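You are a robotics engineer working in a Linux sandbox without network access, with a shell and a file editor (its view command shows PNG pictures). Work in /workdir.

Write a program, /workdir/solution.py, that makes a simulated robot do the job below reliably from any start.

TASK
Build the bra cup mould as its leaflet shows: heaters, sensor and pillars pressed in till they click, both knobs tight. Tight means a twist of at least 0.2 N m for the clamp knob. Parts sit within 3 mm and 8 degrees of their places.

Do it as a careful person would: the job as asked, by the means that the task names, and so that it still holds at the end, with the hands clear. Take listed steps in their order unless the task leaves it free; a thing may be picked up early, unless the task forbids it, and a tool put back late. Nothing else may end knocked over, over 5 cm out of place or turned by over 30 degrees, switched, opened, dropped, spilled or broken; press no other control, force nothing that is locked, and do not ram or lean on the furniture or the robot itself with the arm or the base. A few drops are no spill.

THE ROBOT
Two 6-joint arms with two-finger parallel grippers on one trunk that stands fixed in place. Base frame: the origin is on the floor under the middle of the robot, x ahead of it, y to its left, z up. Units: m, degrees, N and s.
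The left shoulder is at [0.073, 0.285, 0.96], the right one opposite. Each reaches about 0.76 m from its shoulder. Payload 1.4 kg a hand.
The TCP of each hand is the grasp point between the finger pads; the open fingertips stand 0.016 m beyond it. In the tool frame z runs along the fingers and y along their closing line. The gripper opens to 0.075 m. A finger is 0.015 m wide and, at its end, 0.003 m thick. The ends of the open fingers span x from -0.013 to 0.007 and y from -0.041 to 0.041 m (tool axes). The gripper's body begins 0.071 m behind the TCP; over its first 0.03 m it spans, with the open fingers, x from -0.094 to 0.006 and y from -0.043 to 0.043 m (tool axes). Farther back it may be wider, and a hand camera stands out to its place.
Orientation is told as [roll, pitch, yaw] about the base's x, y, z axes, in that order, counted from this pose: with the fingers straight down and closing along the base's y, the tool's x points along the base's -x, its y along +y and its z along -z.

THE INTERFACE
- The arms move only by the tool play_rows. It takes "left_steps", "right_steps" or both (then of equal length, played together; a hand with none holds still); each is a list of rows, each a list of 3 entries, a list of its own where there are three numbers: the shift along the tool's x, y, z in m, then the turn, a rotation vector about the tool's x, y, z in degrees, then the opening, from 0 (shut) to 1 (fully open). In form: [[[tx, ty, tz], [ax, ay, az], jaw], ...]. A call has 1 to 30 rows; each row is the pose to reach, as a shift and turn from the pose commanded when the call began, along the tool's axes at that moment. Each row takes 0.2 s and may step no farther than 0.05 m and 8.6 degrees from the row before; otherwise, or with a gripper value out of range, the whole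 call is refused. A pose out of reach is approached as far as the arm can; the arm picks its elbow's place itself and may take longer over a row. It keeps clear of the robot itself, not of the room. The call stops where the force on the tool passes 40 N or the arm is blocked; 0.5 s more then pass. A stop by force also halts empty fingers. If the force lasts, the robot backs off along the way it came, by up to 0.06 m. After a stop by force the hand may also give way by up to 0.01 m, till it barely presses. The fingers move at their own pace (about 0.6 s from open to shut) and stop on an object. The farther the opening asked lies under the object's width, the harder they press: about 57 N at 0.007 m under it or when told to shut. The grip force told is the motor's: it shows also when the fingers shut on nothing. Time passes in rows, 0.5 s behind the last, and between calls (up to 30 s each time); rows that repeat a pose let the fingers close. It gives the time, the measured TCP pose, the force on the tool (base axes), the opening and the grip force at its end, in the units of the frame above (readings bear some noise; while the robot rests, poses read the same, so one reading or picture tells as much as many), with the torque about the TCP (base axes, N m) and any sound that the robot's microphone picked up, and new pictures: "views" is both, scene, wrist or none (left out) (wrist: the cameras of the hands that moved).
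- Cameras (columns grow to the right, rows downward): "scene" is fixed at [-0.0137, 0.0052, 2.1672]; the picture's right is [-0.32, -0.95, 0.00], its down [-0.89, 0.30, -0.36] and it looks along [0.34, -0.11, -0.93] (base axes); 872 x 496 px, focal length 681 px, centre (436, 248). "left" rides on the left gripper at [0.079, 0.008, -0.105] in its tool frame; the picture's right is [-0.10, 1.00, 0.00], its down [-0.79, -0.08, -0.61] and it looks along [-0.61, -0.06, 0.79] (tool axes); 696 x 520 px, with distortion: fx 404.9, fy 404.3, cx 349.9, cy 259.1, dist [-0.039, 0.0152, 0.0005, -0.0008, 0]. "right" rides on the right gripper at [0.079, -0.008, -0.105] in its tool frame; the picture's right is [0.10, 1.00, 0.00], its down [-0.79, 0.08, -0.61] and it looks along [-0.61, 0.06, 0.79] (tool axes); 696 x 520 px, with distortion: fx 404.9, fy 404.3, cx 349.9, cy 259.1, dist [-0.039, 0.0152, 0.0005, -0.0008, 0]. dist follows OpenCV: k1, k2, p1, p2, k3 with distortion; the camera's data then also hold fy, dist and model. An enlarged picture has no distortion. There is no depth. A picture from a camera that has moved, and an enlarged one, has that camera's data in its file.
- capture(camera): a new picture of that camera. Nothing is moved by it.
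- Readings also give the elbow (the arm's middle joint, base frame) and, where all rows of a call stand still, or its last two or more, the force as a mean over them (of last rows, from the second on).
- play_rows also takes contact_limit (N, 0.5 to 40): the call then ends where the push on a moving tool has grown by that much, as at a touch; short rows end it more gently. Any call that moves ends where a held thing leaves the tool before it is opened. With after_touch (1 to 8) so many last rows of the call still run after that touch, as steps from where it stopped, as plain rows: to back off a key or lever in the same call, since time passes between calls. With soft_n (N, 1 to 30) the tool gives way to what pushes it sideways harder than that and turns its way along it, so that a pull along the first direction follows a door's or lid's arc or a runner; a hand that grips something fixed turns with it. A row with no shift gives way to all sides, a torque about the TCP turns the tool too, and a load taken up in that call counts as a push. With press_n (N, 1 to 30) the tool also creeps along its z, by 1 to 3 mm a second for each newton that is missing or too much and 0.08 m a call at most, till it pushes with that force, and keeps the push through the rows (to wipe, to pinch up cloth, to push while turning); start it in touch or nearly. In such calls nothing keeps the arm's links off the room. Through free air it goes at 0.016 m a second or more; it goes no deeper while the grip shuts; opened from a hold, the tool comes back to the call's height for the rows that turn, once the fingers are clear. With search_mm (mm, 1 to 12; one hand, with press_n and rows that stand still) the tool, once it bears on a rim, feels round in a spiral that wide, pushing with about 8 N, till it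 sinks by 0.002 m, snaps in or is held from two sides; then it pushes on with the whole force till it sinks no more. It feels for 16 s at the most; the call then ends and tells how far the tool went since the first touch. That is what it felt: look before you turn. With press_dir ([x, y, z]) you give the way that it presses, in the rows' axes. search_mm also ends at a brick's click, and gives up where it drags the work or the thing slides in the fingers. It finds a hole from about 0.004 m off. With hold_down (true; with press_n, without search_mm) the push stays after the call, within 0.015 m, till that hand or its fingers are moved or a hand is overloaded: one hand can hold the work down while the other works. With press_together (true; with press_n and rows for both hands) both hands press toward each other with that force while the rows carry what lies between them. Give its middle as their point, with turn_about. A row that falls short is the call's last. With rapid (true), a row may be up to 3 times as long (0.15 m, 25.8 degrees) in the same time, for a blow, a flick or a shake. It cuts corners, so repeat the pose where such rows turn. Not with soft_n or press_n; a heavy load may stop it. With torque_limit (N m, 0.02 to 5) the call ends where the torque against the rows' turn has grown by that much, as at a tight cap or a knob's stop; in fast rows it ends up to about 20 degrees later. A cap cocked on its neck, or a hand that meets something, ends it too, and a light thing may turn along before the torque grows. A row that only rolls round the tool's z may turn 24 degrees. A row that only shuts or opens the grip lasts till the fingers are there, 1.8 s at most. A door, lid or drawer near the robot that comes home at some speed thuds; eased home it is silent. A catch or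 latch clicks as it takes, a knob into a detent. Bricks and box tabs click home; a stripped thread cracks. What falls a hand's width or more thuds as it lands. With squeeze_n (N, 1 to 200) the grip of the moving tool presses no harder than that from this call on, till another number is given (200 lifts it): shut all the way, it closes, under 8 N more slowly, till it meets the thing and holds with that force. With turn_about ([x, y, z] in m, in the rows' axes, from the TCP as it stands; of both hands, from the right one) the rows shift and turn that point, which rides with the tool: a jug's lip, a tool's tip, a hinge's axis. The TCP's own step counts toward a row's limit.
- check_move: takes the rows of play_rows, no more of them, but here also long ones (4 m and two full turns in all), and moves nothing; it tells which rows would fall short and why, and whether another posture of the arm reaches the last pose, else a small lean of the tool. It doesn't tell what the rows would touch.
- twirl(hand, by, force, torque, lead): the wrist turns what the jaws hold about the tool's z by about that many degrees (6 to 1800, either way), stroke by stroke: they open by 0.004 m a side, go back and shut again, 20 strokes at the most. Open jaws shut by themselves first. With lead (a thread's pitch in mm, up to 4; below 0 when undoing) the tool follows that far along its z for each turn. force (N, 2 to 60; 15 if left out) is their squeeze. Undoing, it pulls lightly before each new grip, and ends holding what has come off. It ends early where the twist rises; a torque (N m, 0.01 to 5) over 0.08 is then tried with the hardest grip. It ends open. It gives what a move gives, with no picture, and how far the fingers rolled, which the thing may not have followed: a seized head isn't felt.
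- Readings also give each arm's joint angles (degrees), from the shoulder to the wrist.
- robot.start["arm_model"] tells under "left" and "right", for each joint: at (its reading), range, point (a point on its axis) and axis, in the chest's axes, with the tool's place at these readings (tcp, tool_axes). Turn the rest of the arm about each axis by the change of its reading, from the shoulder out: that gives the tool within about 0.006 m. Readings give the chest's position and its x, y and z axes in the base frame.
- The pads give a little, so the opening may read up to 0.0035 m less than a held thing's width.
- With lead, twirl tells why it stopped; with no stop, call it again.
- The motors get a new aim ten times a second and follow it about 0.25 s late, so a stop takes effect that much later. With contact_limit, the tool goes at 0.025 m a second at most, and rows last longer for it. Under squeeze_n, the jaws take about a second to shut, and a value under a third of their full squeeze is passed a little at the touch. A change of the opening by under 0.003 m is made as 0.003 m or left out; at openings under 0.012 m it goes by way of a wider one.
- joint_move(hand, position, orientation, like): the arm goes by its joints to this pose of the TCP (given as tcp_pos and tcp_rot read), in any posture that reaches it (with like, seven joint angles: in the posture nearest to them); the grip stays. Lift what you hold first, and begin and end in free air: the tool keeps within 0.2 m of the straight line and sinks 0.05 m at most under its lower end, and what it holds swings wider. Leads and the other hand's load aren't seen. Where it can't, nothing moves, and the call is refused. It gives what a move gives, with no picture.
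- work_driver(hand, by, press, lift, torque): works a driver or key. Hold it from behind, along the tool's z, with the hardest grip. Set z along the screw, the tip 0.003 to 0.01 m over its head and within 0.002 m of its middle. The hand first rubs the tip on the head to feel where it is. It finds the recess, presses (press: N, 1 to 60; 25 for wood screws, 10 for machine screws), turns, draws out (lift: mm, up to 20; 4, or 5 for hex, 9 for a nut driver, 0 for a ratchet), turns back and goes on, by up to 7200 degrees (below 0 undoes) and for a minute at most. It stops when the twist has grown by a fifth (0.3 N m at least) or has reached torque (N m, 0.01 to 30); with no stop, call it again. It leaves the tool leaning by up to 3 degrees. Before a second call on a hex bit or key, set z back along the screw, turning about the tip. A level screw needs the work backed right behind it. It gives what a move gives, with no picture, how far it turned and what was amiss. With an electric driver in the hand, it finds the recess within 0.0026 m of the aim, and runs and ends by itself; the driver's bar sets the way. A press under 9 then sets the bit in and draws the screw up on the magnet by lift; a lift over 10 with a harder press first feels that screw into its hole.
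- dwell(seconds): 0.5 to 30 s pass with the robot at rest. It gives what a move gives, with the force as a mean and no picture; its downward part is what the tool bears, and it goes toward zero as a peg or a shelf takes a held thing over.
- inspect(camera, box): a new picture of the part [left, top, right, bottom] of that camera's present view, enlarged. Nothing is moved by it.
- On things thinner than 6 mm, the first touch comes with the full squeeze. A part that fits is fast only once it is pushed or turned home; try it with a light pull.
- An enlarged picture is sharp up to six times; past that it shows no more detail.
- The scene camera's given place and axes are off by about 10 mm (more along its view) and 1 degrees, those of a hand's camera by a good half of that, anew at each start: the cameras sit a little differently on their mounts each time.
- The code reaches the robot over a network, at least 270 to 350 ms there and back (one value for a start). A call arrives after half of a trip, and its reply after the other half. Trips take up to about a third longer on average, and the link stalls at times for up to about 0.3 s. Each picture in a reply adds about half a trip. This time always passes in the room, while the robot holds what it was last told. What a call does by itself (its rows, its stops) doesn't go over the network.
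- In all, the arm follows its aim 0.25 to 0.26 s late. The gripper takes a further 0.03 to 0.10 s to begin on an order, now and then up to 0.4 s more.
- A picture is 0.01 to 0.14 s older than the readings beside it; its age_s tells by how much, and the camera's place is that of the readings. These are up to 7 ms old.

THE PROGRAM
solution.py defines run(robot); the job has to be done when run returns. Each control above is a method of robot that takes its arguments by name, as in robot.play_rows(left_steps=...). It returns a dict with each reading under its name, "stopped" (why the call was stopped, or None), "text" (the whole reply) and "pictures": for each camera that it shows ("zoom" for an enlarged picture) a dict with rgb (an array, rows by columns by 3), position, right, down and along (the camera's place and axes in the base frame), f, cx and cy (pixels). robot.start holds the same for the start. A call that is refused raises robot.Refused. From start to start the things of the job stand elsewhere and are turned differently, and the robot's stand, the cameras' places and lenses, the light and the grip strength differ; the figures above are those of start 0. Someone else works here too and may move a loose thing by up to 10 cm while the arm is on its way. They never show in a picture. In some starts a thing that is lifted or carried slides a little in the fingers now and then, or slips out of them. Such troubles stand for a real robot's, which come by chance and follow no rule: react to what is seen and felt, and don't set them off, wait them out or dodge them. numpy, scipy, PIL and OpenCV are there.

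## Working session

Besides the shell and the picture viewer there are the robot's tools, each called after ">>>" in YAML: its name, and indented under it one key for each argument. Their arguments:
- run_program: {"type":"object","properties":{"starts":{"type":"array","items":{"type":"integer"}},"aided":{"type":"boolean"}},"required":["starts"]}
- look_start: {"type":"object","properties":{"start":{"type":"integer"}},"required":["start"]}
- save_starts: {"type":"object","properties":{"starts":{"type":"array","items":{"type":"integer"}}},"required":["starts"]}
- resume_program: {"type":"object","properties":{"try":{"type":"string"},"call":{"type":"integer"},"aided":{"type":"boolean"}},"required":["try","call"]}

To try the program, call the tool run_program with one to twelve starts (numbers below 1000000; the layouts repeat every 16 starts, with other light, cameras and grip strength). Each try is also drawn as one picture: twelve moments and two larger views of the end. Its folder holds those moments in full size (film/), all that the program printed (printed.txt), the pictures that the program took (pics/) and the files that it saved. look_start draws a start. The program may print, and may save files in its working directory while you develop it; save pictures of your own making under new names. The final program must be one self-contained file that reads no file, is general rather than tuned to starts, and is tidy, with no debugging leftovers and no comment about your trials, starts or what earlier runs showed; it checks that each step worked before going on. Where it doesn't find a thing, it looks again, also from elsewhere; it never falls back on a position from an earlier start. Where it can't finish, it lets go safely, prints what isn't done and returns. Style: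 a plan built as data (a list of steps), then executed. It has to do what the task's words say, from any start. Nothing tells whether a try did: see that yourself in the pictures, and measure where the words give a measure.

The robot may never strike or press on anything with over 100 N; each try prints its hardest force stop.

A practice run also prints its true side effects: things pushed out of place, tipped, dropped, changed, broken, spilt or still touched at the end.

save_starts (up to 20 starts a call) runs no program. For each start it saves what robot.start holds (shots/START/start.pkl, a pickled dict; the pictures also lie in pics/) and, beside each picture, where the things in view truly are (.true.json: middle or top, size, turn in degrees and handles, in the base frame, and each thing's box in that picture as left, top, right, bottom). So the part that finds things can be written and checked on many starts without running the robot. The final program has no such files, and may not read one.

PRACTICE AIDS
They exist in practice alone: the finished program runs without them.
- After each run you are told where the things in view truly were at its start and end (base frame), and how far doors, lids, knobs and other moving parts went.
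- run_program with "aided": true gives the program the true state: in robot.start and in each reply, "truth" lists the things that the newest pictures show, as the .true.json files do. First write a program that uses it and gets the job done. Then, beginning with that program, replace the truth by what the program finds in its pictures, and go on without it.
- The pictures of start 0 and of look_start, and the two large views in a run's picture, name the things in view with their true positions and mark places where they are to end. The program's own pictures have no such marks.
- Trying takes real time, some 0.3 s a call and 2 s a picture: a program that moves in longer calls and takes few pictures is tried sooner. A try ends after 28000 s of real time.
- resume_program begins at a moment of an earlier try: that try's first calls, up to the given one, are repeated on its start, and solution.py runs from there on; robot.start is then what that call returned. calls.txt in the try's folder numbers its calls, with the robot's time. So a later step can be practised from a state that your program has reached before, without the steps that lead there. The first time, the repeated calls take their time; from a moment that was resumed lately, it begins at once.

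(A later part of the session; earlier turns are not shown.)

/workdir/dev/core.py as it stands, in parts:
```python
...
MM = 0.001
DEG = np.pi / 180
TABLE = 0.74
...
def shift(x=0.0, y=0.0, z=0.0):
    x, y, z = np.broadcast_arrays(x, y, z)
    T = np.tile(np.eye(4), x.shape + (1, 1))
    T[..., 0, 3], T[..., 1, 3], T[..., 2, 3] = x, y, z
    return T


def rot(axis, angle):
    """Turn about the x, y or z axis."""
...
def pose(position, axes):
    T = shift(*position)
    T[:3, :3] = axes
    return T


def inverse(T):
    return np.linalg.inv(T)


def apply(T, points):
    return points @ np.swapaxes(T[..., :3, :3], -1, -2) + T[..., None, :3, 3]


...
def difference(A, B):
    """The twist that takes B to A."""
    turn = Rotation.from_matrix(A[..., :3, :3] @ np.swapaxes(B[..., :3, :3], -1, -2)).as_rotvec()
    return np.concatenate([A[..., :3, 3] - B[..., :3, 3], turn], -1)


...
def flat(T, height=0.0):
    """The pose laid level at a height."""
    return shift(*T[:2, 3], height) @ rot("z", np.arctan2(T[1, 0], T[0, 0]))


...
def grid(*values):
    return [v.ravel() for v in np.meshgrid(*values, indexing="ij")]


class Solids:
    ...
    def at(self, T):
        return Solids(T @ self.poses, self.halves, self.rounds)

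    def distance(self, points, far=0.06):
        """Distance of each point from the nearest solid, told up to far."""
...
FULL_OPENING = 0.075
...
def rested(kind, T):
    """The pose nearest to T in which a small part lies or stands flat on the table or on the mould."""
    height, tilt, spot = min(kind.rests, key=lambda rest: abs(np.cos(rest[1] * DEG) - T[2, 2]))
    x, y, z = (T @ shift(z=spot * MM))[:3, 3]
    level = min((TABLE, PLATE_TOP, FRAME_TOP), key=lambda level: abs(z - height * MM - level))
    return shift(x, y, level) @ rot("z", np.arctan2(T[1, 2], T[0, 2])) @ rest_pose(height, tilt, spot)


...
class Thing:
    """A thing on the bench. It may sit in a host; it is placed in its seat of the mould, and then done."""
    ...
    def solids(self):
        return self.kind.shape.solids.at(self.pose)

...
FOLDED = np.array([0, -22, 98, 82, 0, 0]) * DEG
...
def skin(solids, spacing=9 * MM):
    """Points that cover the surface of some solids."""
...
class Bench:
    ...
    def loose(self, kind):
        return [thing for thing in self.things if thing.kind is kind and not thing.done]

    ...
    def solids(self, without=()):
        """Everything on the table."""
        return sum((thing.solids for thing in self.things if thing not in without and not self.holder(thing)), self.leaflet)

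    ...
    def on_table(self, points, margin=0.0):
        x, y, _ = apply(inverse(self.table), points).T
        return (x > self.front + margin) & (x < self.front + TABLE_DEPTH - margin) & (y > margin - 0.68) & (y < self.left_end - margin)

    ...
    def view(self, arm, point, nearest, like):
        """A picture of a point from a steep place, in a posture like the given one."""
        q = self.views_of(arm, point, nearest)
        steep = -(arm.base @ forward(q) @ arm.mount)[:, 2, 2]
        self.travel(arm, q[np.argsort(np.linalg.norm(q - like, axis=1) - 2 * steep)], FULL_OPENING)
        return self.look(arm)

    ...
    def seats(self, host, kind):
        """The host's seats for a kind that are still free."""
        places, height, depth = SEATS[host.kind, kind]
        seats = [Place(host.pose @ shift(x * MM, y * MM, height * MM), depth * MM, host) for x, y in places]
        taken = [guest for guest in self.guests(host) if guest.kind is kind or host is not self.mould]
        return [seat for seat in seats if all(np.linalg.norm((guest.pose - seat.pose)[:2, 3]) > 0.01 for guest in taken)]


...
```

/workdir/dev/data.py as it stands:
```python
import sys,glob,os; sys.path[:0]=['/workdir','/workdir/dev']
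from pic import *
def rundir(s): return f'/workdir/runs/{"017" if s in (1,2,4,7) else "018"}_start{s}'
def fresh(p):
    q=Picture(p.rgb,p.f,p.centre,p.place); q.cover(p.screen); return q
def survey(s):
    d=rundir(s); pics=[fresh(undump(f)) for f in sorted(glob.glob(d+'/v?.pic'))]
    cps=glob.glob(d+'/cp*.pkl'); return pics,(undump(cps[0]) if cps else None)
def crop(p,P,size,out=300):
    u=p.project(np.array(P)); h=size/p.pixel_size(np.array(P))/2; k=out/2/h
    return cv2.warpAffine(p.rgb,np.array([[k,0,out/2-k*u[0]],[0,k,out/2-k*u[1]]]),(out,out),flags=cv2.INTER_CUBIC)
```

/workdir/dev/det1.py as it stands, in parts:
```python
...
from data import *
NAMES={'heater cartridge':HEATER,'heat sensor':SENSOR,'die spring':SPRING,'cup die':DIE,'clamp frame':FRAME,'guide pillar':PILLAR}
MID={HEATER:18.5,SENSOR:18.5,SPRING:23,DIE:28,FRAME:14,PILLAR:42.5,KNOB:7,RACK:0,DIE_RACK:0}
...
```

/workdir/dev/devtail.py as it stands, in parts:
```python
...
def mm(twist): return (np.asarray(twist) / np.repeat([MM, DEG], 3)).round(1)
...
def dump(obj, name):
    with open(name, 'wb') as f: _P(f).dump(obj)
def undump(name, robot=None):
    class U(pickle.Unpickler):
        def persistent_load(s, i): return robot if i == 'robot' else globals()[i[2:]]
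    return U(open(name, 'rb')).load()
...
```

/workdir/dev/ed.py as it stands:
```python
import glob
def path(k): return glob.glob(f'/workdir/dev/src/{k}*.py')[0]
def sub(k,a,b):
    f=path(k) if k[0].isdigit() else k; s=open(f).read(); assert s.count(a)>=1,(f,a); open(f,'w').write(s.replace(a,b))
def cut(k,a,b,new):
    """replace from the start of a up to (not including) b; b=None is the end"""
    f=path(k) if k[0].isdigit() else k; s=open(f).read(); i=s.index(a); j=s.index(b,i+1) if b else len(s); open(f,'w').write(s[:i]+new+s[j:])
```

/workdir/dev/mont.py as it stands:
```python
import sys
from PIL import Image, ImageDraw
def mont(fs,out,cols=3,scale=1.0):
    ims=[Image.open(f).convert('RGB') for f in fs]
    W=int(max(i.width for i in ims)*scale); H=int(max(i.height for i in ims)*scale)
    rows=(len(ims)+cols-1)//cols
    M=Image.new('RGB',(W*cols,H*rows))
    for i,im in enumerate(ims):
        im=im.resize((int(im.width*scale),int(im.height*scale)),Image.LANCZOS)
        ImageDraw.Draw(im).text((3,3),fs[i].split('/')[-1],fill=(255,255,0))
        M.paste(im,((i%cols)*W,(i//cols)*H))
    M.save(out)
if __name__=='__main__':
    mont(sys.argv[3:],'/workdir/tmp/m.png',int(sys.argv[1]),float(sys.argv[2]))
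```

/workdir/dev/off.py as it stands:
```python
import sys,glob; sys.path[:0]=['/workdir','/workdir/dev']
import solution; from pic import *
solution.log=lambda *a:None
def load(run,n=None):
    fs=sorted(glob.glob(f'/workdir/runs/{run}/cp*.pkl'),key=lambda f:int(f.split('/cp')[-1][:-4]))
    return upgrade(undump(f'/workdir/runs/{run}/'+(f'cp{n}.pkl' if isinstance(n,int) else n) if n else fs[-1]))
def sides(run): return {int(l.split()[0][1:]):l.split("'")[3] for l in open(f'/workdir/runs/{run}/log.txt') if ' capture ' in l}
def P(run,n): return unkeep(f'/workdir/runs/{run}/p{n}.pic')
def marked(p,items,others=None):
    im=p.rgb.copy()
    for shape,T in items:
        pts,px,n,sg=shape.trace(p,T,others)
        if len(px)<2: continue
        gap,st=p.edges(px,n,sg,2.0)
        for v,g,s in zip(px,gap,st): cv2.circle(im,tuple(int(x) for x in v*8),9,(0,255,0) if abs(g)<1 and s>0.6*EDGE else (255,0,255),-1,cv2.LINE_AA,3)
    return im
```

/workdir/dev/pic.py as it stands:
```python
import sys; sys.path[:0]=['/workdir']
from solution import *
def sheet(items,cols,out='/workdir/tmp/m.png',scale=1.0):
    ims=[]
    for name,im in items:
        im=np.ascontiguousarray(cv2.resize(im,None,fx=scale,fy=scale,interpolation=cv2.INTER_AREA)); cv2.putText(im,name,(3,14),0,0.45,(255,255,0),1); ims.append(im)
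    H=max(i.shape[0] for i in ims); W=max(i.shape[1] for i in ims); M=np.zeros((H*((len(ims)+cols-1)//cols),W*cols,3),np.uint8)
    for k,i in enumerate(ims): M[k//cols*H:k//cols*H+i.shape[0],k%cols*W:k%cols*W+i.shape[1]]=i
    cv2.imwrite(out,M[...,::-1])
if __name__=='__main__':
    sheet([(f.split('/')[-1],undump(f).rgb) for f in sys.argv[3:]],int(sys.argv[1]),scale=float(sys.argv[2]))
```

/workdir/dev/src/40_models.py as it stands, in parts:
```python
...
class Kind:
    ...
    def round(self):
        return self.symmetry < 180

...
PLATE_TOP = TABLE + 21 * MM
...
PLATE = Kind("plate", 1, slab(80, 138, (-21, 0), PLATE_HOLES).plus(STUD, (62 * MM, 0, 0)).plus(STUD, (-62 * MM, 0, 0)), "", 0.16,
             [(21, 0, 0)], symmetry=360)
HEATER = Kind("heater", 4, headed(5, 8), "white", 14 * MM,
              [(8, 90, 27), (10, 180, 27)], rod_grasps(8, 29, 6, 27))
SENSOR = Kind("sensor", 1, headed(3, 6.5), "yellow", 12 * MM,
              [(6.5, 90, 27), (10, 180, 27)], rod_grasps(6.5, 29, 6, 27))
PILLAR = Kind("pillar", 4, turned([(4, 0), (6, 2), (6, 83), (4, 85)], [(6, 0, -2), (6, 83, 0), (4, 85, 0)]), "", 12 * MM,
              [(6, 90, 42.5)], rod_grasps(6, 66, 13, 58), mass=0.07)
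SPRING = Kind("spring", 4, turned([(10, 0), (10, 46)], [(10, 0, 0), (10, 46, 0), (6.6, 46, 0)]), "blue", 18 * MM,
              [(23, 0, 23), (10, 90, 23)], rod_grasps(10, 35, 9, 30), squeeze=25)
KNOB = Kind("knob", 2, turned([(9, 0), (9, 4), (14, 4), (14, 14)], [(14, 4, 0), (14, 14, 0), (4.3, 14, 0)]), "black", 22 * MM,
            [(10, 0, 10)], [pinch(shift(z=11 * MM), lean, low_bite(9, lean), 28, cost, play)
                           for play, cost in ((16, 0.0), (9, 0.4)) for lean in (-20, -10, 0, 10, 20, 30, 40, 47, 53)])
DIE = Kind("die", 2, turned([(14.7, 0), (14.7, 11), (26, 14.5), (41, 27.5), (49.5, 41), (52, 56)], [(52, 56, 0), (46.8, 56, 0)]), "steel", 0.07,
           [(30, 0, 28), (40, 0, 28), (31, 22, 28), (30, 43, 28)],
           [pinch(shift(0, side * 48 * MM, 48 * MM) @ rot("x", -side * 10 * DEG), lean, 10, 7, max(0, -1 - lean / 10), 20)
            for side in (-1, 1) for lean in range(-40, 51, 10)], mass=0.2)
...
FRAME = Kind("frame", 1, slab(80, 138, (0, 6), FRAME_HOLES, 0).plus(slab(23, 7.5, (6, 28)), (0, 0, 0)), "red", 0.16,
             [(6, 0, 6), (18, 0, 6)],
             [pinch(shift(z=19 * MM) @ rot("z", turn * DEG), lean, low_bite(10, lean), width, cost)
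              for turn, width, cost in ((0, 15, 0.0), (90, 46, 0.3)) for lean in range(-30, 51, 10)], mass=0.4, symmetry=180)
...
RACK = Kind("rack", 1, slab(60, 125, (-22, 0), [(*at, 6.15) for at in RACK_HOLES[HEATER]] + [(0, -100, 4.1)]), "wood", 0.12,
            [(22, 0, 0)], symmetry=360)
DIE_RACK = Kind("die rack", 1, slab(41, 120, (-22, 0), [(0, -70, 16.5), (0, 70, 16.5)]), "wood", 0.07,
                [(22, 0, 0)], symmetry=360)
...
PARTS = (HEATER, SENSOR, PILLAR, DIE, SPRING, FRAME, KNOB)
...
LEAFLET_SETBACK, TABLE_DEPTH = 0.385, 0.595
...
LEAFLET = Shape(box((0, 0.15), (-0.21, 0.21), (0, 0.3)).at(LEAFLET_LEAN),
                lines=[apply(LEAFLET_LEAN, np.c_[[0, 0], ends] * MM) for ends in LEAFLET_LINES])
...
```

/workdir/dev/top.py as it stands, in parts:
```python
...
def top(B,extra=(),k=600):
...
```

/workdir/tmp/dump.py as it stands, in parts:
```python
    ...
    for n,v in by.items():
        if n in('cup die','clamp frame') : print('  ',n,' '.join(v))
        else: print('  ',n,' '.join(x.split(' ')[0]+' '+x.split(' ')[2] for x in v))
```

View /workdir/tmp/m.png

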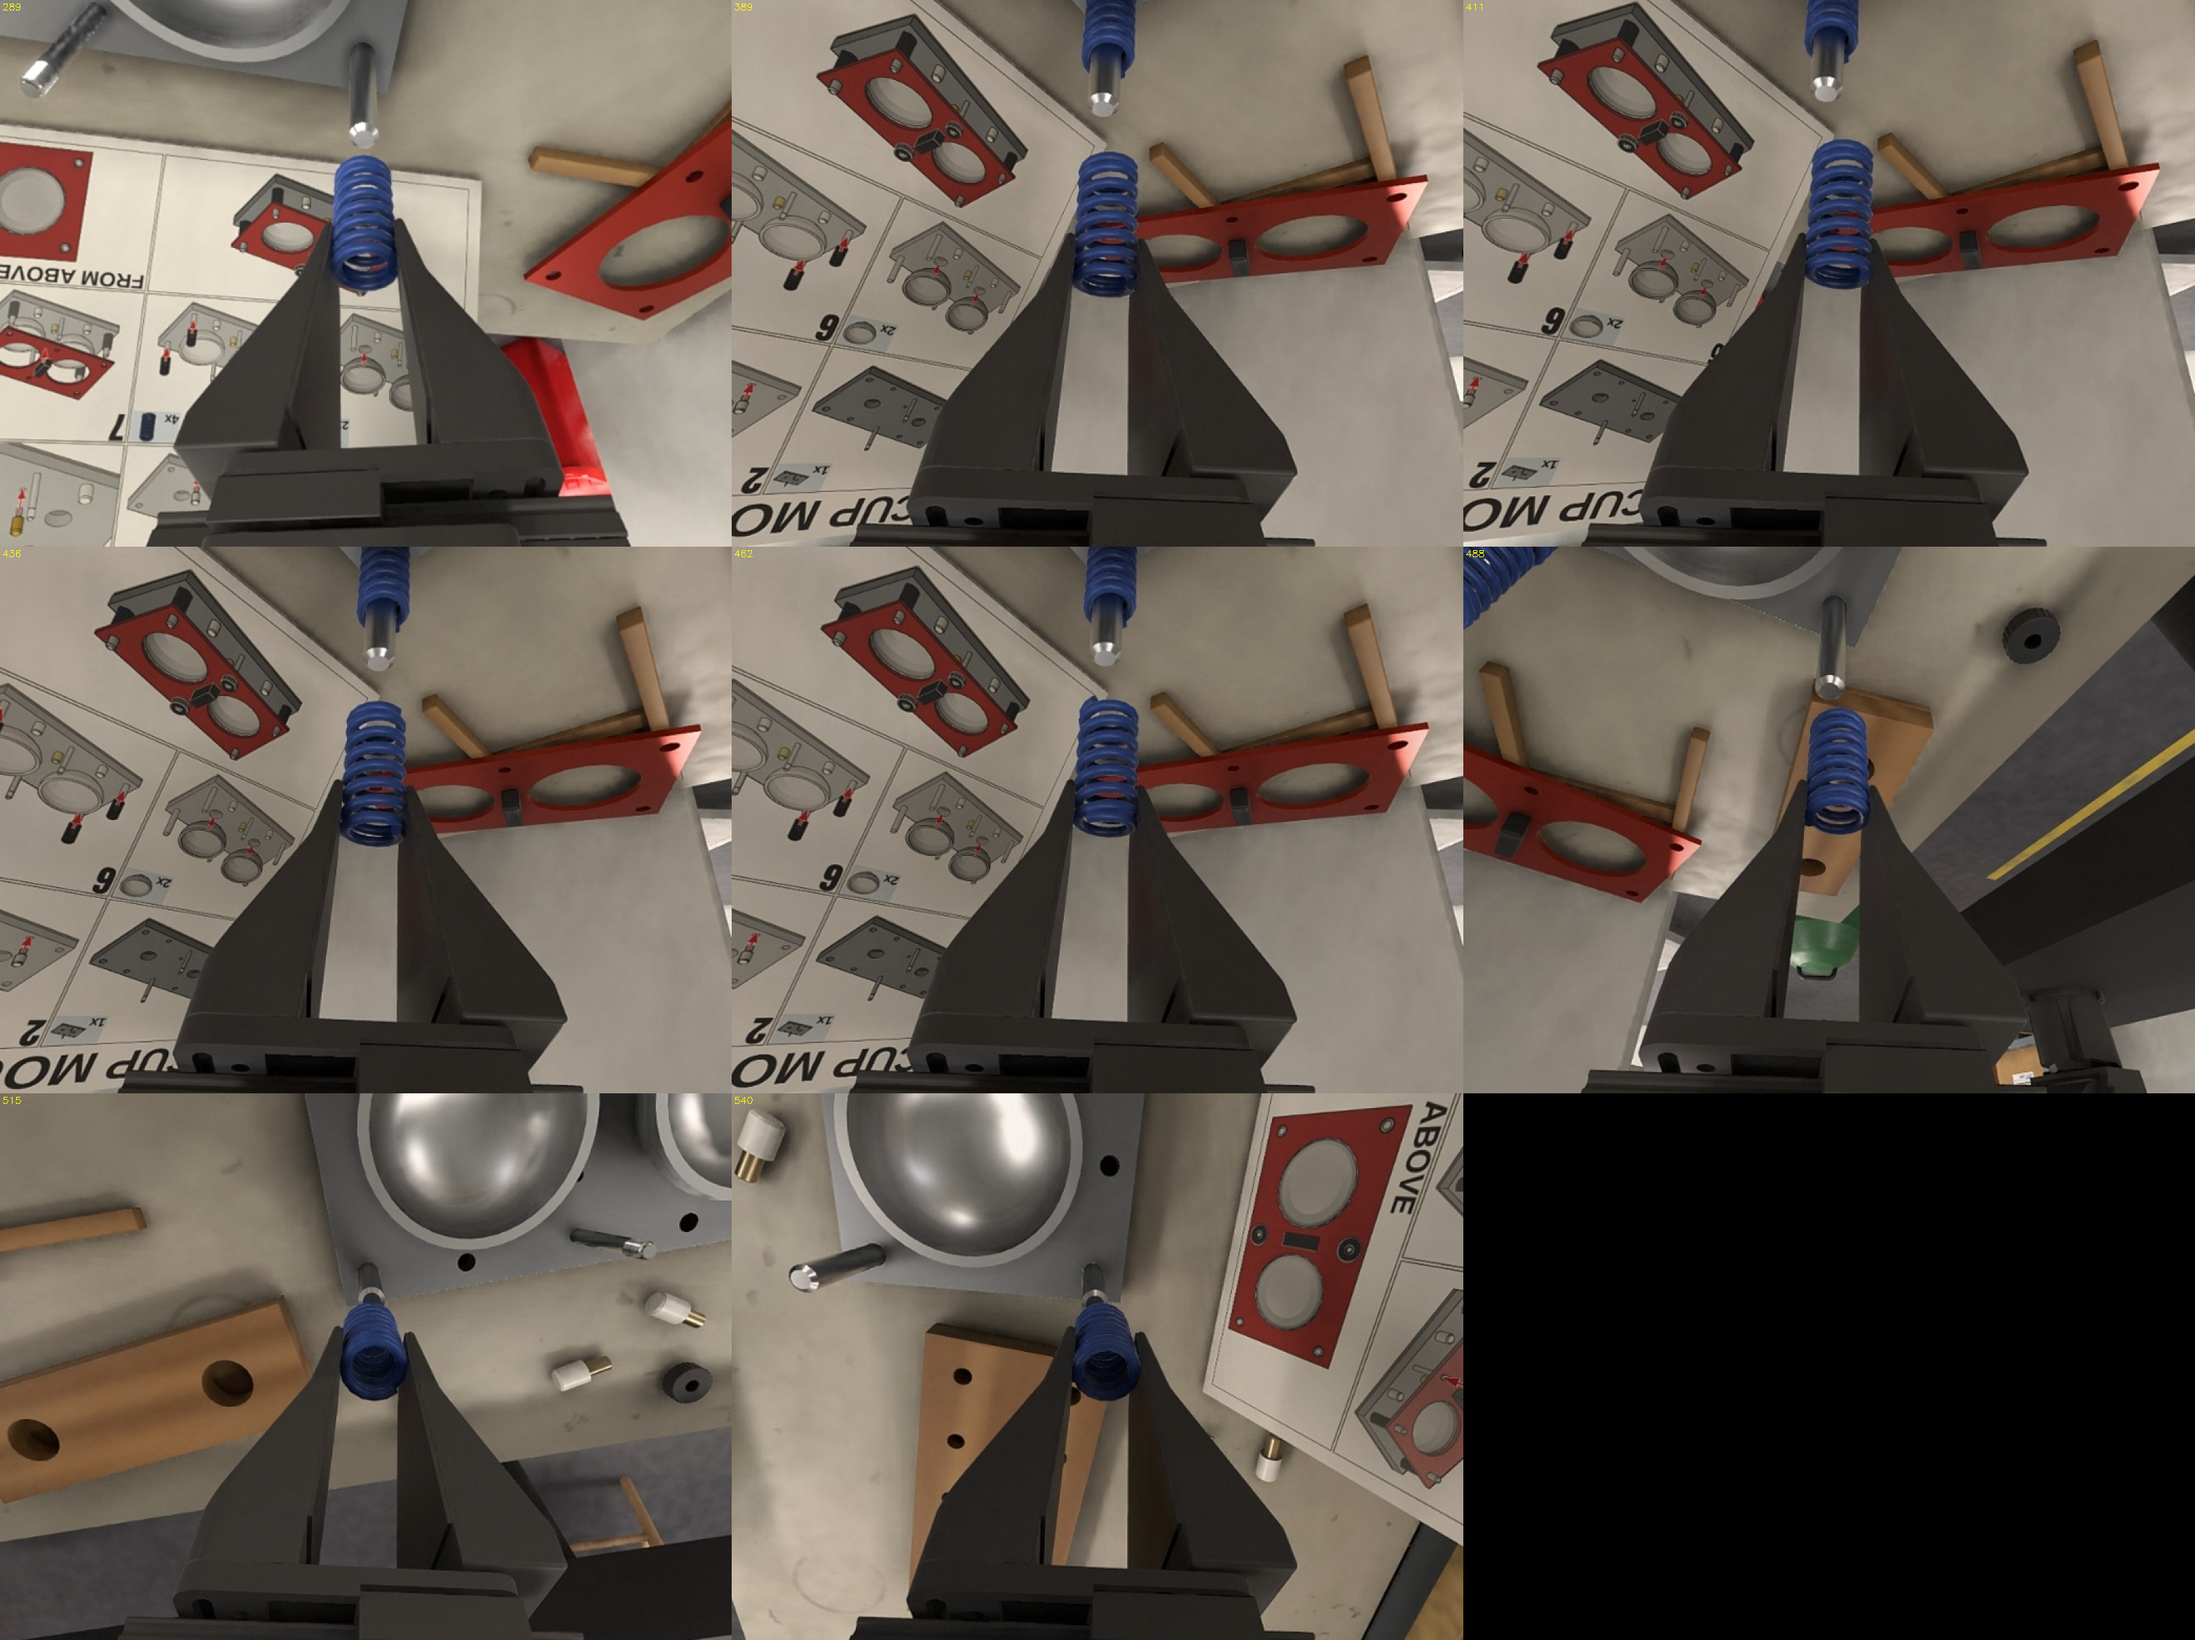

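```bash
cd /workdir
ls tmp/B*.pkl; ls runs | tr '\n' ' '; ls runs/018_start10 | tr '\n' ' '; cat dev/det3.py; cat dev/exp7.py; ls shots/10 shots/10/pics; df -h . | tail -1
```

```text
tmp/B0.pkl
tmp/B1.pkl
tmp/B10.pkl
tmp/B11.pkl
tmp/B12.pkl
tmp/B13.pkl
tmp/B14.pkl
tmp/B15.pkl
tmp/B2.pkl
tmp/B3.pkl
tmp/B4.pkl
tmp/B6.pkl
tmp/B7.pkl
tmp/B8.pkl
tmp/B9.pkl
002_start0 003_start13 004_start13 005_start13 006_start11 007_start13 007_start29 007_start45 008_start13 008_start29 008_start45 009_start0 009_start1 009_start2 009_start3 009_start4 009_start5 009_start6 009_start7 010_start10 010_start11 010_start12 010_start13 010_start14 010_start15 010_start8 010_start9 011_start13 012_start13 013_start13 014_start13 015_start13 016_start13 017_start0 017_start1 017_start2 017_start3 017_start4 017_start5 017_start6 017_start7 018_start0 018_start10 018_start11 018_start12 018_start13 018_start14 018_start15 018_start3 018_start5 018_start6 018_start8 018_start9 019_start5 020_start5 020_start9 021_start0 021_start1 021_start2 021_start3 021_start4 021_start5 021_start6 021_start7 022_start9 023_start9 024_start9 025_start0 025_start1 025_start4 025_start5 025_start7 025_start8 025_start9 026_start9 027_start6 028_start6 029_start6 030_start6 031_start6 032_start6 033_start6 034_start6 035_start6 036_start6 037_start6 038_start6 039_start6 040_start6 041_start6 042_start6 043_start6 044_start6 045_start6 calls.txt cp72.pkl film.png log.txt printed.txt solution.py truths.pkl v0.pic v1.pic v2.pic v3.pic v4.pic v5.pic v6.pic v7.pic v8.pic import sys; sys.path[:0]=['/workdir/dev']
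from data import *
from det1 import NAMES,MID,truth
def offline(s,verbose=True):
    pics,B0=survey(s); B=Bench.__new__(Bench); B.arms=B0.arms; B.plate=B0.plate; B.things=[]; B.table_tones={}; B.unknown=Solids(); B.fixtures=Solids()
    B.find_leaflet(pics); sides=['right']*6+['left']*3
    for p,side in zip(pics,sides): B.learn_table_tone(p,side)
    tr=[x for T in undump(rundir(s)+'/truths.pkl') for x in T]
    for kind in (RACK,FRAME,DIE_RACK,DIE,SPRING,KNOB,SENSOR,HEATER):
        t0=time.time()
        for p,side in zip(pics,sides): B.detect(p,side,kind)
        ts=sorted(B.loose(kind),key=lambda t:-t.merit); line=f'{s} {kind.name:8s} {time.time()-t0:4.1f}s'
        for i,t in enumerate(ts[:kind.count+2]):
            c=(t.pose@shift(z=MID[kind]*MM))[:3,3]
            ds=[np.array(x['centre'])-c for x in tr if NAMES.get(x['name']) is kind]
            d=min(ds,key=np.linalg.norm)/MM if ds else np.zeros(3)
            line+=(' ||' if i==kind.count else ' ')+('%.2f/%d'%(t.fit.support,t.fit.count))+('' if np.linalg.norm(d)<40 else '!')
        for t in ts[kind.count:]: B.things.remove(t)
        if kind is RACK:
            for t in ts[:1]: B.things+=[Thing(PILLAR,t.pose@shift(x*MM,y*MM,-17.5*MM)) for x,y in RACK_PILLARS]
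        print(line,flush=True)
    return pics,B
if __name__=='__main__':
    for s in map(int,sys.argv[1:]):
        pics,B=offline(s); dump(B,f'/workdir/tmp/B{s}.pkl')
def run(robot):
    watchdog(1500)
    tap = Tap(robot); B = Bench(tap); R, L = B.arms['right'], B.arms['left']
    for a in (R, L): a.resync()
    for a in (L, R): B.rest(a)
    B.find_plate(R); log('plate', B.plate[:3, 3] * 1000, np.arctan2(B.plate[1, 0], B.plate[0, 0]) / DEG)
    F0 = B.fixtures
    def around(): B.fixtures = F0 + (box((0.15, 0.5), (-0.25, 0.25), (0.7, 0.86)) + box((0.22, 0.5), (-0.25, 0.25), (0.7, 0.98)) + box((-0.15, 0.5), (0.51, 1), (0, 2)) + box((-0.4, 0.5), (-1.2, -0.72), (0.7, 0.94))).at(shift(*B.plate[:2, 3]))
    around()
    n = 0; truths = []
    for a, targets in ((R, [(0.08, -0.03), (-0.14, -0.06), (-0.13, -0.33), (-0.08, -0.58), (0.15, -0.55), (0.13, -0.3)]), (L, [(-0.14, 0.1), (-0.15, 0.38), (0.06, 0.34)])):
        B.calibrate(a, 8, [0.36, 0.33, 0.3, 0.28, 0.26])
        around(); log(B.plate[:3, 3] * 1000, np.arctan2(B.plate[1, 0], B.plate[0, 0]) / DEG, a.side, mm(a.errors[:6]), a.errors[6:12] / DEG, mm(a.errors[12:]))
        for x, y in targets:
            P = (B.plate @ shift(x, y, -0.011))[:3, 3]
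            q = np.concatenate([viewpoints(a, P, d, B.obstacles(), B.balls(a), (0, 48), ahead=15 * DEG) for d in (0.31, 0.36, 0.42)])
            if not len(q): log('no view', x, y); continue
            eye = (a.base @ forward(q) @ a.mount)[:, :3, 3]
            cost = angle_between(eye - P, Z) / (10 * DEG) + np.abs(q - a.joints).sum(1) / (90 * DEG) + np.linalg.norm(eye - P, axis=1) / 0.1
            B.travel(a, q[cost.argmin()]); pic = B.look(a); keep(pic, f'v{n}'); n += 1; truths.append(tap.truth)
            log('view', x, y, angle_between(eye - P, Z)[cost.argmin()] / DEG, np.linalg.norm(eye - P, axis=1)[cost.argmin()])
        B.rest(a)
    dump(truths, 'truths.pkl'); checkpoint(B, tap); print('checkpoint', tap.n)
shots/10:
pics
start.pkl

shots/10/pics:
000_left.json
000_left.png
000_left.true.json
000_right.json
000_right.png
000_right.true.json
000_scene.json
000_scene.png
000_scene.true.json
/dev/vda        252G  3.9G   78G   5% /
```

```bash
cd /workdir && cat dev/data.py; cat > tmp/a.py <<'EOF'
import sys,json; sys.path[:0]=['/workdir/dev']
from off import *
B=undump('/workdir/tmp/B10.pkl'); print(B.__dict__.keys()); print(B.plate, type(B.arms)); 
for t in B.things: print(t.kind.name, t.__dict__.keys(), t.pose[:3,3].round(3), t.pose[:3,2].round(2))
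print(B.fixtures.poses[:,:3,3], B.table if hasattr(B,'table') else None)
print(json.load(open('/workdir/shots/10/pics/000_scene.true.json')))
EOF
python3 tmp/a.py 2>&1 | cut -c1-600
```

```text
import sys,glob,os; sys.path[:0]=['/workdir','/workdir/dev']
from pic import *
def rundir(s): return f'/workdir/runs/{"017" if s in (1,2,4,7) else "018"}_start{s}'
def fresh(p):
    q=Picture(p.rgb,p.f,p.centre,p.place); q.cover(p.screen); return q
def survey(s):
    d=rundir(s); pics=[fresh(undump(f)) for f in sorted(glob.glob(d+'/v?.pic'))]
    cps=glob.glob(d+'/cp*.pkl'); return pics,(undump(cps[0]) if cps else None)
def crop(p,P,size,out=300):
    u=p.project(np.array(P)); h=size/p.pixel_size(np.array(P))/2; k=out/2/h
    return cv2.warpAffine(p.rgb,np.array([[k,0,out/2-k*u[0]],[0,k,out/2-k*u[1]]]),(out,out),flags=cv2.INTER_CUBIC)
dict_keys(['arms', 'plate', 'things', 'table_tones', 'unknown', 'fixtures', 'leaflet', 'first_plate'])
[[ 1.   -0.    0.    0.45]
 [ 0.    1.    0.   -0.09]
 [ 0.    0.    1.    0.76]
 [ 0.    0.    0.    1.  ]] <class 'dict'>
rack dict_keys(['kind', 'pose', 'merit', 'seat', 'fit']) [ 0.55 -0.43  0.76] [0. 0. 1.]
pillar dict_keys(['kind', 'pose', 'merit', 'seat']) [ 0.65 -0.46  0.74] [0. 0. 1.]
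pillar dict_keys(['kind', 'pose', 'merit', 'seat']) [ 0.6  -0.46  0.74] [0. 0. 1.]
pillar dict_keys(['kind', 'pose', 'merit', 'seat']) [ 0.55 -0.47  0.74] [0. 0. 1.]
pillar dict_keys(['kind', 'pose', 'merit', 'seat']) [ 0.51 -0.47  0.74] [0. 0. 1.]
frame dict_keys(['kind', 'pose', 'merit', 'seat', 'fit']) [0.5  0.26 0.75] [ 0.01 -0.    1.  ]
die rack dict_keys(['kind', 'pose', 'merit', 'seat', 'fit']) [0.33 0.21 0.76] [-0.01 -0.    1.  ]
die dict_keys(['kind', 'pose', 'merit', 'seat', 'fit']) [ 0.28 -0.03  0.74] [ 0. -0.  1.]
die dict_keys(['kind', 'pose', 'merit', 'seat', 'fit']) [0.32 0.34 0.75] [0.49 0.46 0.74]
spring dict_keys(['kind', 'pose', 'merit', 'seat', 'fit']) [ 0.29 -0.2   0.74] [0.02 0.03 1.  ]
spring dict_keys(['kind', 'pose', 'merit', 'seat', 'fit']) [ 0.28 -0.4   0.74] [ 0.02 -0.01  1.  ]
spring dict_keys(['kind', 'pose', 'merit', 'seat', 'fit']) [ 0.33 -0.35  0.74] [ 0.   -0.03  1.  ]
knob dict_keys(['kind', 'pose', 'merit', 'seat', 'fit']) [ 0.29 -0.25  0.74] [0. 0. 1.]
knob dict_keys(['kind', 'pose', 'merit', 'seat', 'fit']) [ 0.36 -0.48  0.74] [0.   0.01 1.  ]
sensor dict_keys(['kind', 'pose', 'merit', 'seat', 'fit']) [ 0.57 -0.56  0.75] [ 0.98  0.19 -0.  ]
heater dict_keys(['kind', 'pose', 'merit', 'seat', 'fit']) [ 0.27 -0.15  0.75] [-0.35  0.94  0.01]
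heater dict_keys(['kind', 'pose', 'merit', 'seat', 'fit']) [ 0.54 -0.07  0.75] [ 0.3  -0.95  0.01]
heater dict_keys(['kind', 'pose', 'merit', 'seat', 'fit']) [ 0.39 -0.27  0.75] [-0.73 -0.69 -0.  ]
heater dict_keys(['kind', 'pose', 'merit', 'seat', 'fit']) [ 0.41 -0.4   0.75] [-0.08  1.    0.01]
[[ 0.72 -0.13  0.83]
 [ 0.62  0.67  1.01]
 [ 0.5  -1.08  0.81]
 [ 1.09 -0.24  0.81]] None
{'time_s': 0.0, 'things': [{'name': 'die spring', 'centre': [0.641, -0.46, 0.763], 'size': [0.021, 0.02, 0.046], 'yaw': 113.0, 'tilt': 0, 'foot_top_z': [0.74, 0.786], 'box': [551, 113, 562, 128]}, {'name': 'die spring', 'centre': [0.272, -0.397, 0.763], 'size': [0.021, 0.02, 0.046], 'yaw': 110.0, 'tilt': 0, 'foot_top_z': [0.74, 0.786], 'box': [589, 236, 602, 249]}, {'name': 'die spring', 'centre': [0.279, -0.195, 0.763], 'size': [0.021, 0.02, 0.046], 'yaw': 133.0, 'tilt': 0, 'foot_top_z': [0.74, 0.786], 'box': [518, 260, 529, 272]}, {'name': 'die spring', 'centre': [0.316, -0.355, 0.763], 'siz
```

```bash
cd /workdir && cat > dev/layouts.py <<'EOF'
"""builds tmp/layouts.pkl: true layouts of the 16 starts from truth + old detections"""
import sys,json; sys.path[:0]=['/workdir/dev']
from off import *
from data import rundir
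NAMES={'heater cartridge':HEATER,'heat sensor':SENSOR,'die spring':SPRING,'cup die':DIE,'clamp frame':FRAME,'guide pillar':PILLAR}
out={}
for s in range(16):
    tr=[]
    for c in ('scene','left','right'): tr+=json.load(open(f'/workdir/shots/{s}/pics/000_{c}.true.json'))['things']
    if os.path.exists(rundir(s)+'/truths.pkl'): tr+=[x for T in undump(rundir(s)+'/truths.pkl') for x in T]
    U=[]
    for x in tr:
        if x['name'] in NAMES and not any(u['name']==x['name'] and np.linalg.norm(np.subtract(u['centre'],x['centre']))<.012 for u in U): U.append(x)
    if s==5:
        B=load('025_start5'); plate=B.mould.pose; leaf=B.leaflet.poses[0]@inverse(LEAFLET.solids.poses[0])
    else:
        B=undump(f'/workdir/tmp/B{s}.pkl'); plate=B.plate; leaf=B.leaflet
    offs=[]
    for t in B.things:
        if t.kind in (SPRING,PILLAR):
            d=[np.array(u['centre'])-(t.pose@shift(z=t.kind.length/2))[:3,3] for u in U if NAMES[u['name']] is t.kind]
            if d and np.linalg.norm(min(d,key=np.linalg.norm))<.03: offs.append(min(d,key=np.linalg.norm))
    o=shift(*np.median(offs,0)[:2]); things=[]
    for k in (RACK,DIE_RACK,KNOB):
        things+=[(k,o@flat(t.pose,TABLE+(.022 if k is not KNOB else 0))) for t in sorted([t for t in B.things if t.kind is k],key=lambda t:-t.merit)[:k.count]]
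    for u in U:
        k=NAMES[u['name']]; c=np.array(u['centre'])
        if k is PILLAR: continue
        det=[t for t in B.things if t.kind is k and np.linalg.norm((o@t.pose@shift(z=k.length/2))[:3,3]-c)<.02]
        if det: T=o@det[0].pose; T=rested(k,T) if k.small else T
        elif k is SPRING: T=shift(*c[:2],TABLE)
        elif k is FRAME: T=shift(*c[:2],.752)@rot('z',u['yaw']*DEG)
        elif k is DIE: T=shift(*c)@rot('z',u['yaw']*DEG)@rot('y',u['tilt']*DEG)@shift(z=-.028)
        else: T=shift(*c)@rot('z',u['yaw']*DEG)@rot('y',np.pi/2)@shift(z=-.0185)
        things.append((k,T))
    out[s]=dict(plate=o@plate,leaflet=o@flat(leaf,TABLE),things=things)
    print(s,(np.median(offs,0)/MM).round(),(out[s]['plate'][:2,3]/MM).round(),{k.name:sum(kk is k for kk,_ in things) for k in (RACK,DIE_RACK,*PARTS) if k is not PILLAR and sum(kk is k for kk,_ in things)!=k.count},[(u['centre'],u['yaw'],u['tilt']) for u in U if u['name']=='clamp frame'],[(u['centre'][2],u['tilt']) for u in U if u['name']=='cup die'])
dump(out,'/workdir/tmp/layouts.pkl')
EOF
python3 dev/layouts.py
```

```text
0 [  1. -11.   0.] [ 485. -186.] {} [([0.55, 0.125, 0.766], -90.0, 0)] [(0.769, 7), (0.77, 43)]
1 [3. 9. 1.] [553.  21.] {} [([0.605, 0.425, 0.766], 91.0, 0)] [(0.78, 0), (0.77, 43)]
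2 [ 3. 16.  0.] [ 587. -132.] {} [([0.732, 0.228, 0.766], 2.0, 0)] [(0.77, 42), (0.768, 0)]
3 [20.  6.  1.] [493. -85.] {} [([0.591, 0.331, 0.766], -21.0, 0)] [(0.78, 0), (0.78, 0)]
4 [-2. -8.  0.] [585. -35.] {} [([0.65, 0.275, 0.766], -90.0, 0)] [(0.78, 0), (0.78, 0)]
5 [15.  3.  1.] [ 491. -185.] {} [([0.572, 0.223, 0.765], 83.0, 3)] [(0.77, 43), (0.771, 19)]
6 [2. 4. 1.] [441. -34.] {} [([0.566, 0.376, 0.766], -17.0, 0)] [(0.77, 41), (0.78, 0)]
7 [ 8. -6.  0.] [439. -87.] {'die rack': 0} [([0.508, 0.321, 0.766], -3.0, 0)] [(0.78, 0), (0.78, 0)]
8 [-2. -1.  0.] [488.  66.] {} [([0.533, 0.364, 0.766], -90.0, 0)] [(0.77, 41), (0.77, 43)]
9 [-4.  4.  0.] [ 590. -184.] {} [([0.637, 0.13, 0.766], -95.0, 0)] [(0.77, 42), (0.78, 0)]
10 [-10.  -0.   0.] [442. -87.] {} [([0.486, 0.26, 0.766], -86.0, 0)] [(0.77, 43), (0.768, 0)]
11 [-1.  4.  0.] [491.  16.] {} [([0.526, 0.367, 0.766], -95.0, 0)] [(0.769, 7), (0.768, 0)]
12 [-2.  9.  1.] [492. -84.] {} [([0.582, 0.326, 0.765], -168.0, 5)] [(0.78, 0), (0.78, 0)]
13 [17.  0. -0.] [437. -83.] {} [([0.474, 0.259, 0.766], -94.0, 0)] [(0.771, 20), (0.768, 0)]
14 [-18.   7.   2.] [588. -30.] {} [([0.65, 0.275, 0.766], -90.0, 0)] [(0.77, 41), (0.771, 19)]
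15 [16. -6.  1.] [439.  16.] {} [([0.519, 0.364, 0.766], -1.0, 0)] [(0.77, 43), (0.769, 7)]
```

```bash
cd /workdir && cat > dev/world.py <<'EOF'
"""offline benches from true layouts"""
import sys; sys.path[:0]=['/workdir/dev']
from off import *
import copy
LAY=undump('/workdir/tmp/layouts.pkl')
def bench_of(s,lay=None):
    L=lay or LAY[s%16]; B=load('021_start6',117)
    for a in B.arms:
        a.errors=a.errors*0; a.motors=FOLDED.copy(); a.command=FOLDED.copy(); a.width=a.opening=FULL_OPENING
    B.mould=Thing(PLATE,flat(L['plate'],PLATE_TOP),done=True); B.things=[B.mould]; B.table=B.mould.pose
    B.leaflet=LEAFLET.solids.at(L['leaflet']); B.front=(inverse(flat(B.table,TABLE))@L['leaflet'])[0,3]-LEAFLET_SETBACK
    for k,T in L['things']:
        t=Thing(k,T,2.0); B.things.append(t)
        if k is RACK: B.things+=[Thing(PILLAR,p.pose,2.0,t) for p in B.seats(t,PILLAR)]
    B.left_end=.5
    for t in B.loose(FRAME)+B.loose(DIE): B.left_end=max(B.left_end,apply(inverse(B.table),skin(t.solids))[:,1].max())
    spots=np.stack(grid(np.arange(0.1,1.1,0.015),np.arange(-1.0,0.7,0.015),[TABLE]),1)
    B.spots=spots[B.on_table(spots,-0.03)&(B.leaflet.distance(spots)>0.005)]
    B.bare=np.where(B.on_table(B.spots)&(B.solids().distance(B.spots+.012*Z)>.004),1.,-1.)
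    B.chance=np.random.default_rng(s)
    return B
if __name__=='__main__':
    from top import top
    sheet([(s,top(bench_of(int(s)),k=330)[:,30:-20]) for s in sys.argv[1:]],4)
EOF
python3 dev/world.py $(seq 0 15)
```

```text
(no output)
```

View /workdir/tmp/m.png

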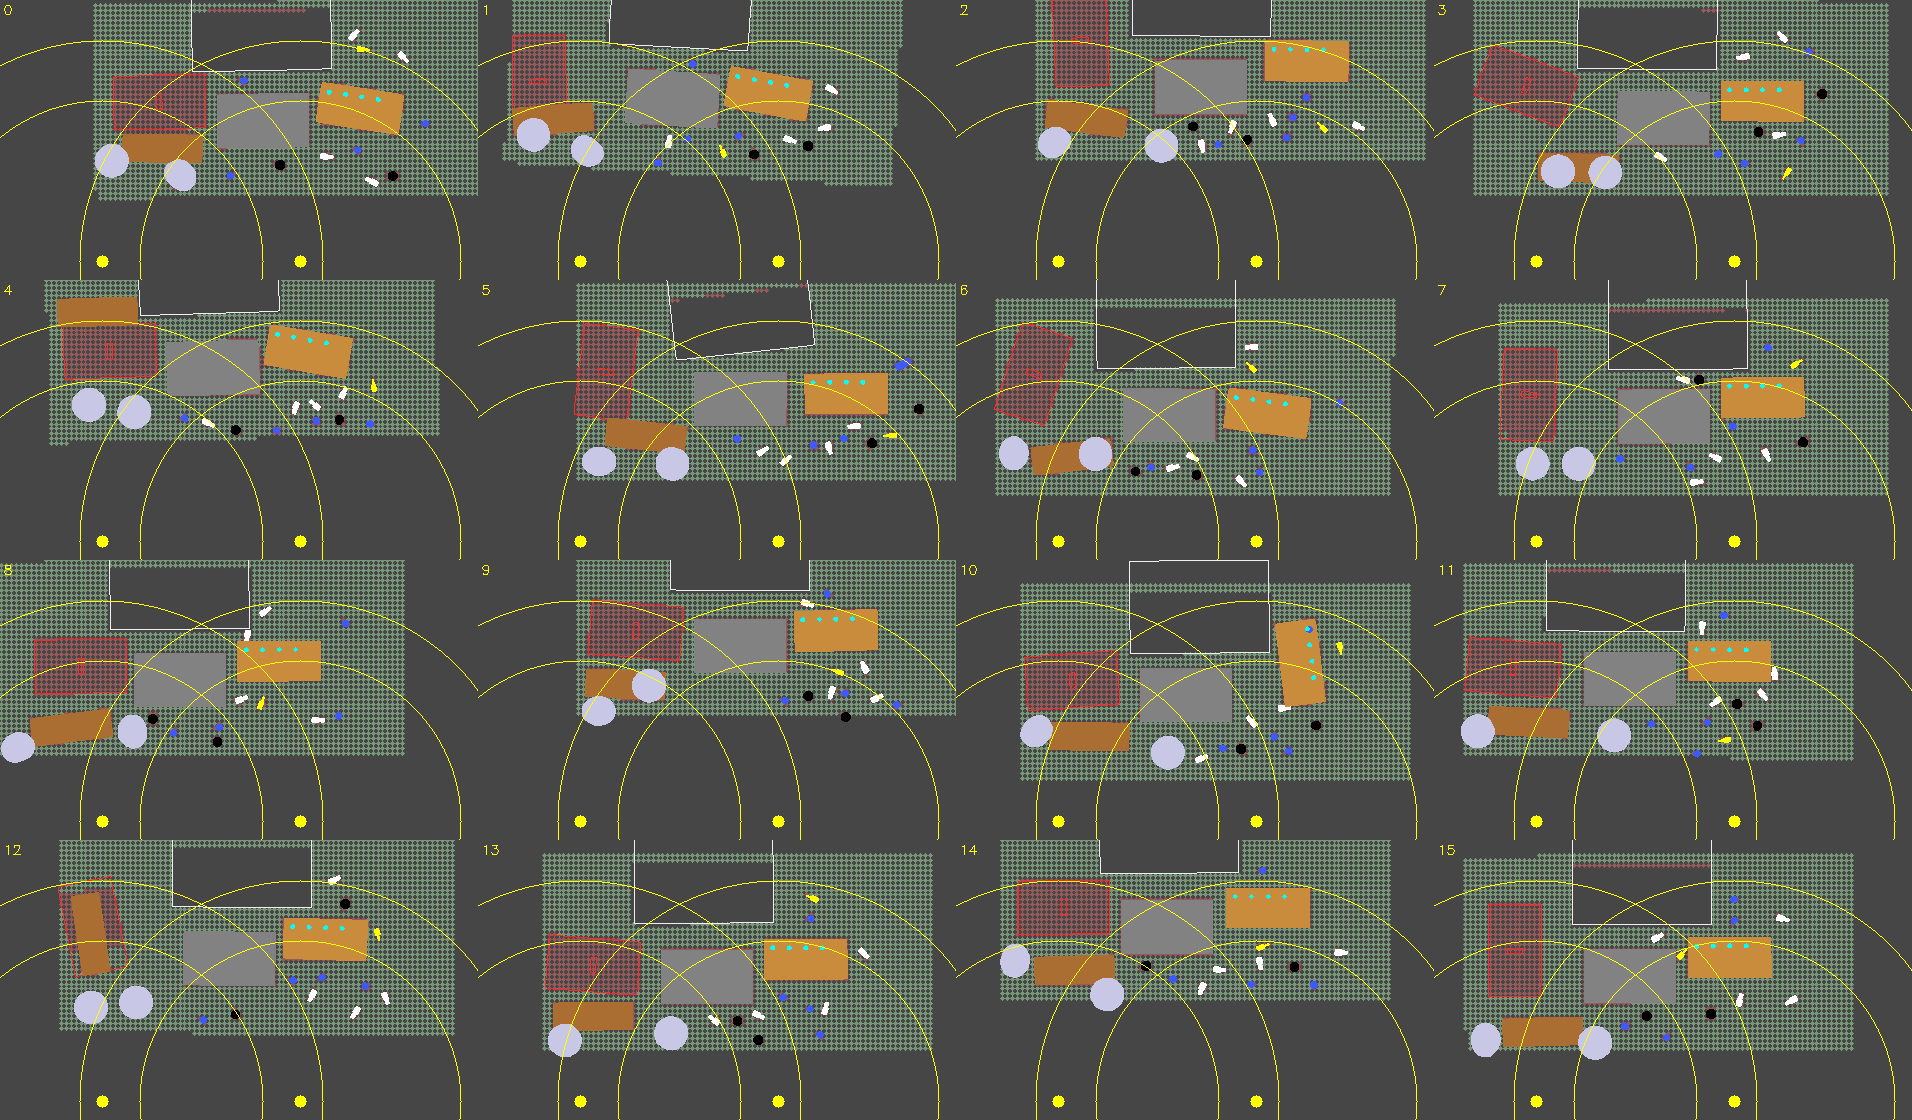

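```bash
cd /workdir && python3 - <<'EOF'
import sys; sys.path[:0]=['/workdir/dev']
from ed import *
sub('dev/layouts.py',"    out[s]=dict(","""    pil=np.array([u['centre'][:2] for u in U if u['name']=='guide pillar'])
    if len(pil)==4:
        pil=pil[np.argsort(-pil[:,1])]; d=pil[0]-pil[3]; R=shift(*pil.mean(0),TABLE+.022)@rot('z',np.arctan2(d[1],d[0])-np.pi/2)@shift(-.035,-.025)
        old=[T for k,T in things if k is RACK][0]; print('  rack off',mm(difference(R,old))[[0,1,5]]); things=[(k,R if k is RACK else T) for k,T in things]
    else: print('  pillars',pil)
    ds=[u['centre'] for u in U if u['name']=='cup die' and u['centre'][2]>.777]
    if len(ds)==2:
        d=np.subtract(ds[0],ds[1]); things=[(k,T) for k,T in things if k is not DIE_RACK]+[(DIE_RACK,shift(*np.mean(ds,0)[:2],TABLE+.022)@rot('z',np.arctan2(d[1],d[0])-np.pi/2))]
    out[s]=dict(""")
EOF
python3 dev/layouts.py | grep '^  '; python3 dev/mont.py 2 1 shots/10/pics/000_scene.png shots/9/pics/000_scene.png shots/8/pics/000_scene.png shots/2/pics/000_scene.png
```

```text
  rack off [-0.9  0.5 -0.9]
  rack off [ 6.1 -1.9  3.8]
  rack off [-0.3 -0.   0.1]
  rack off [ 0.1 -0.   0. ]
  rack off [-1.1  0.7 -1.4]
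  rack off [ 0.6  0.5 -0.1]
  rack off [-0.2  0.3  0.1]
  rack off [-0.2  0.4 -0.6]
  rack off [-0.2  0.2 -0.3]
  rack off [-0.3  0.1 -0.2]
  rack off [-64.3  57.4  89.3]
  rack off [ 0.1 -0.1  0.2]
  rack off [ 0.8 -0.3  0.6]
  rack off [-0.5  0.3  0.2]
  rack off [-0.1  0.   0. ]
  rack off [-0.5  0.4 -0.3]
```

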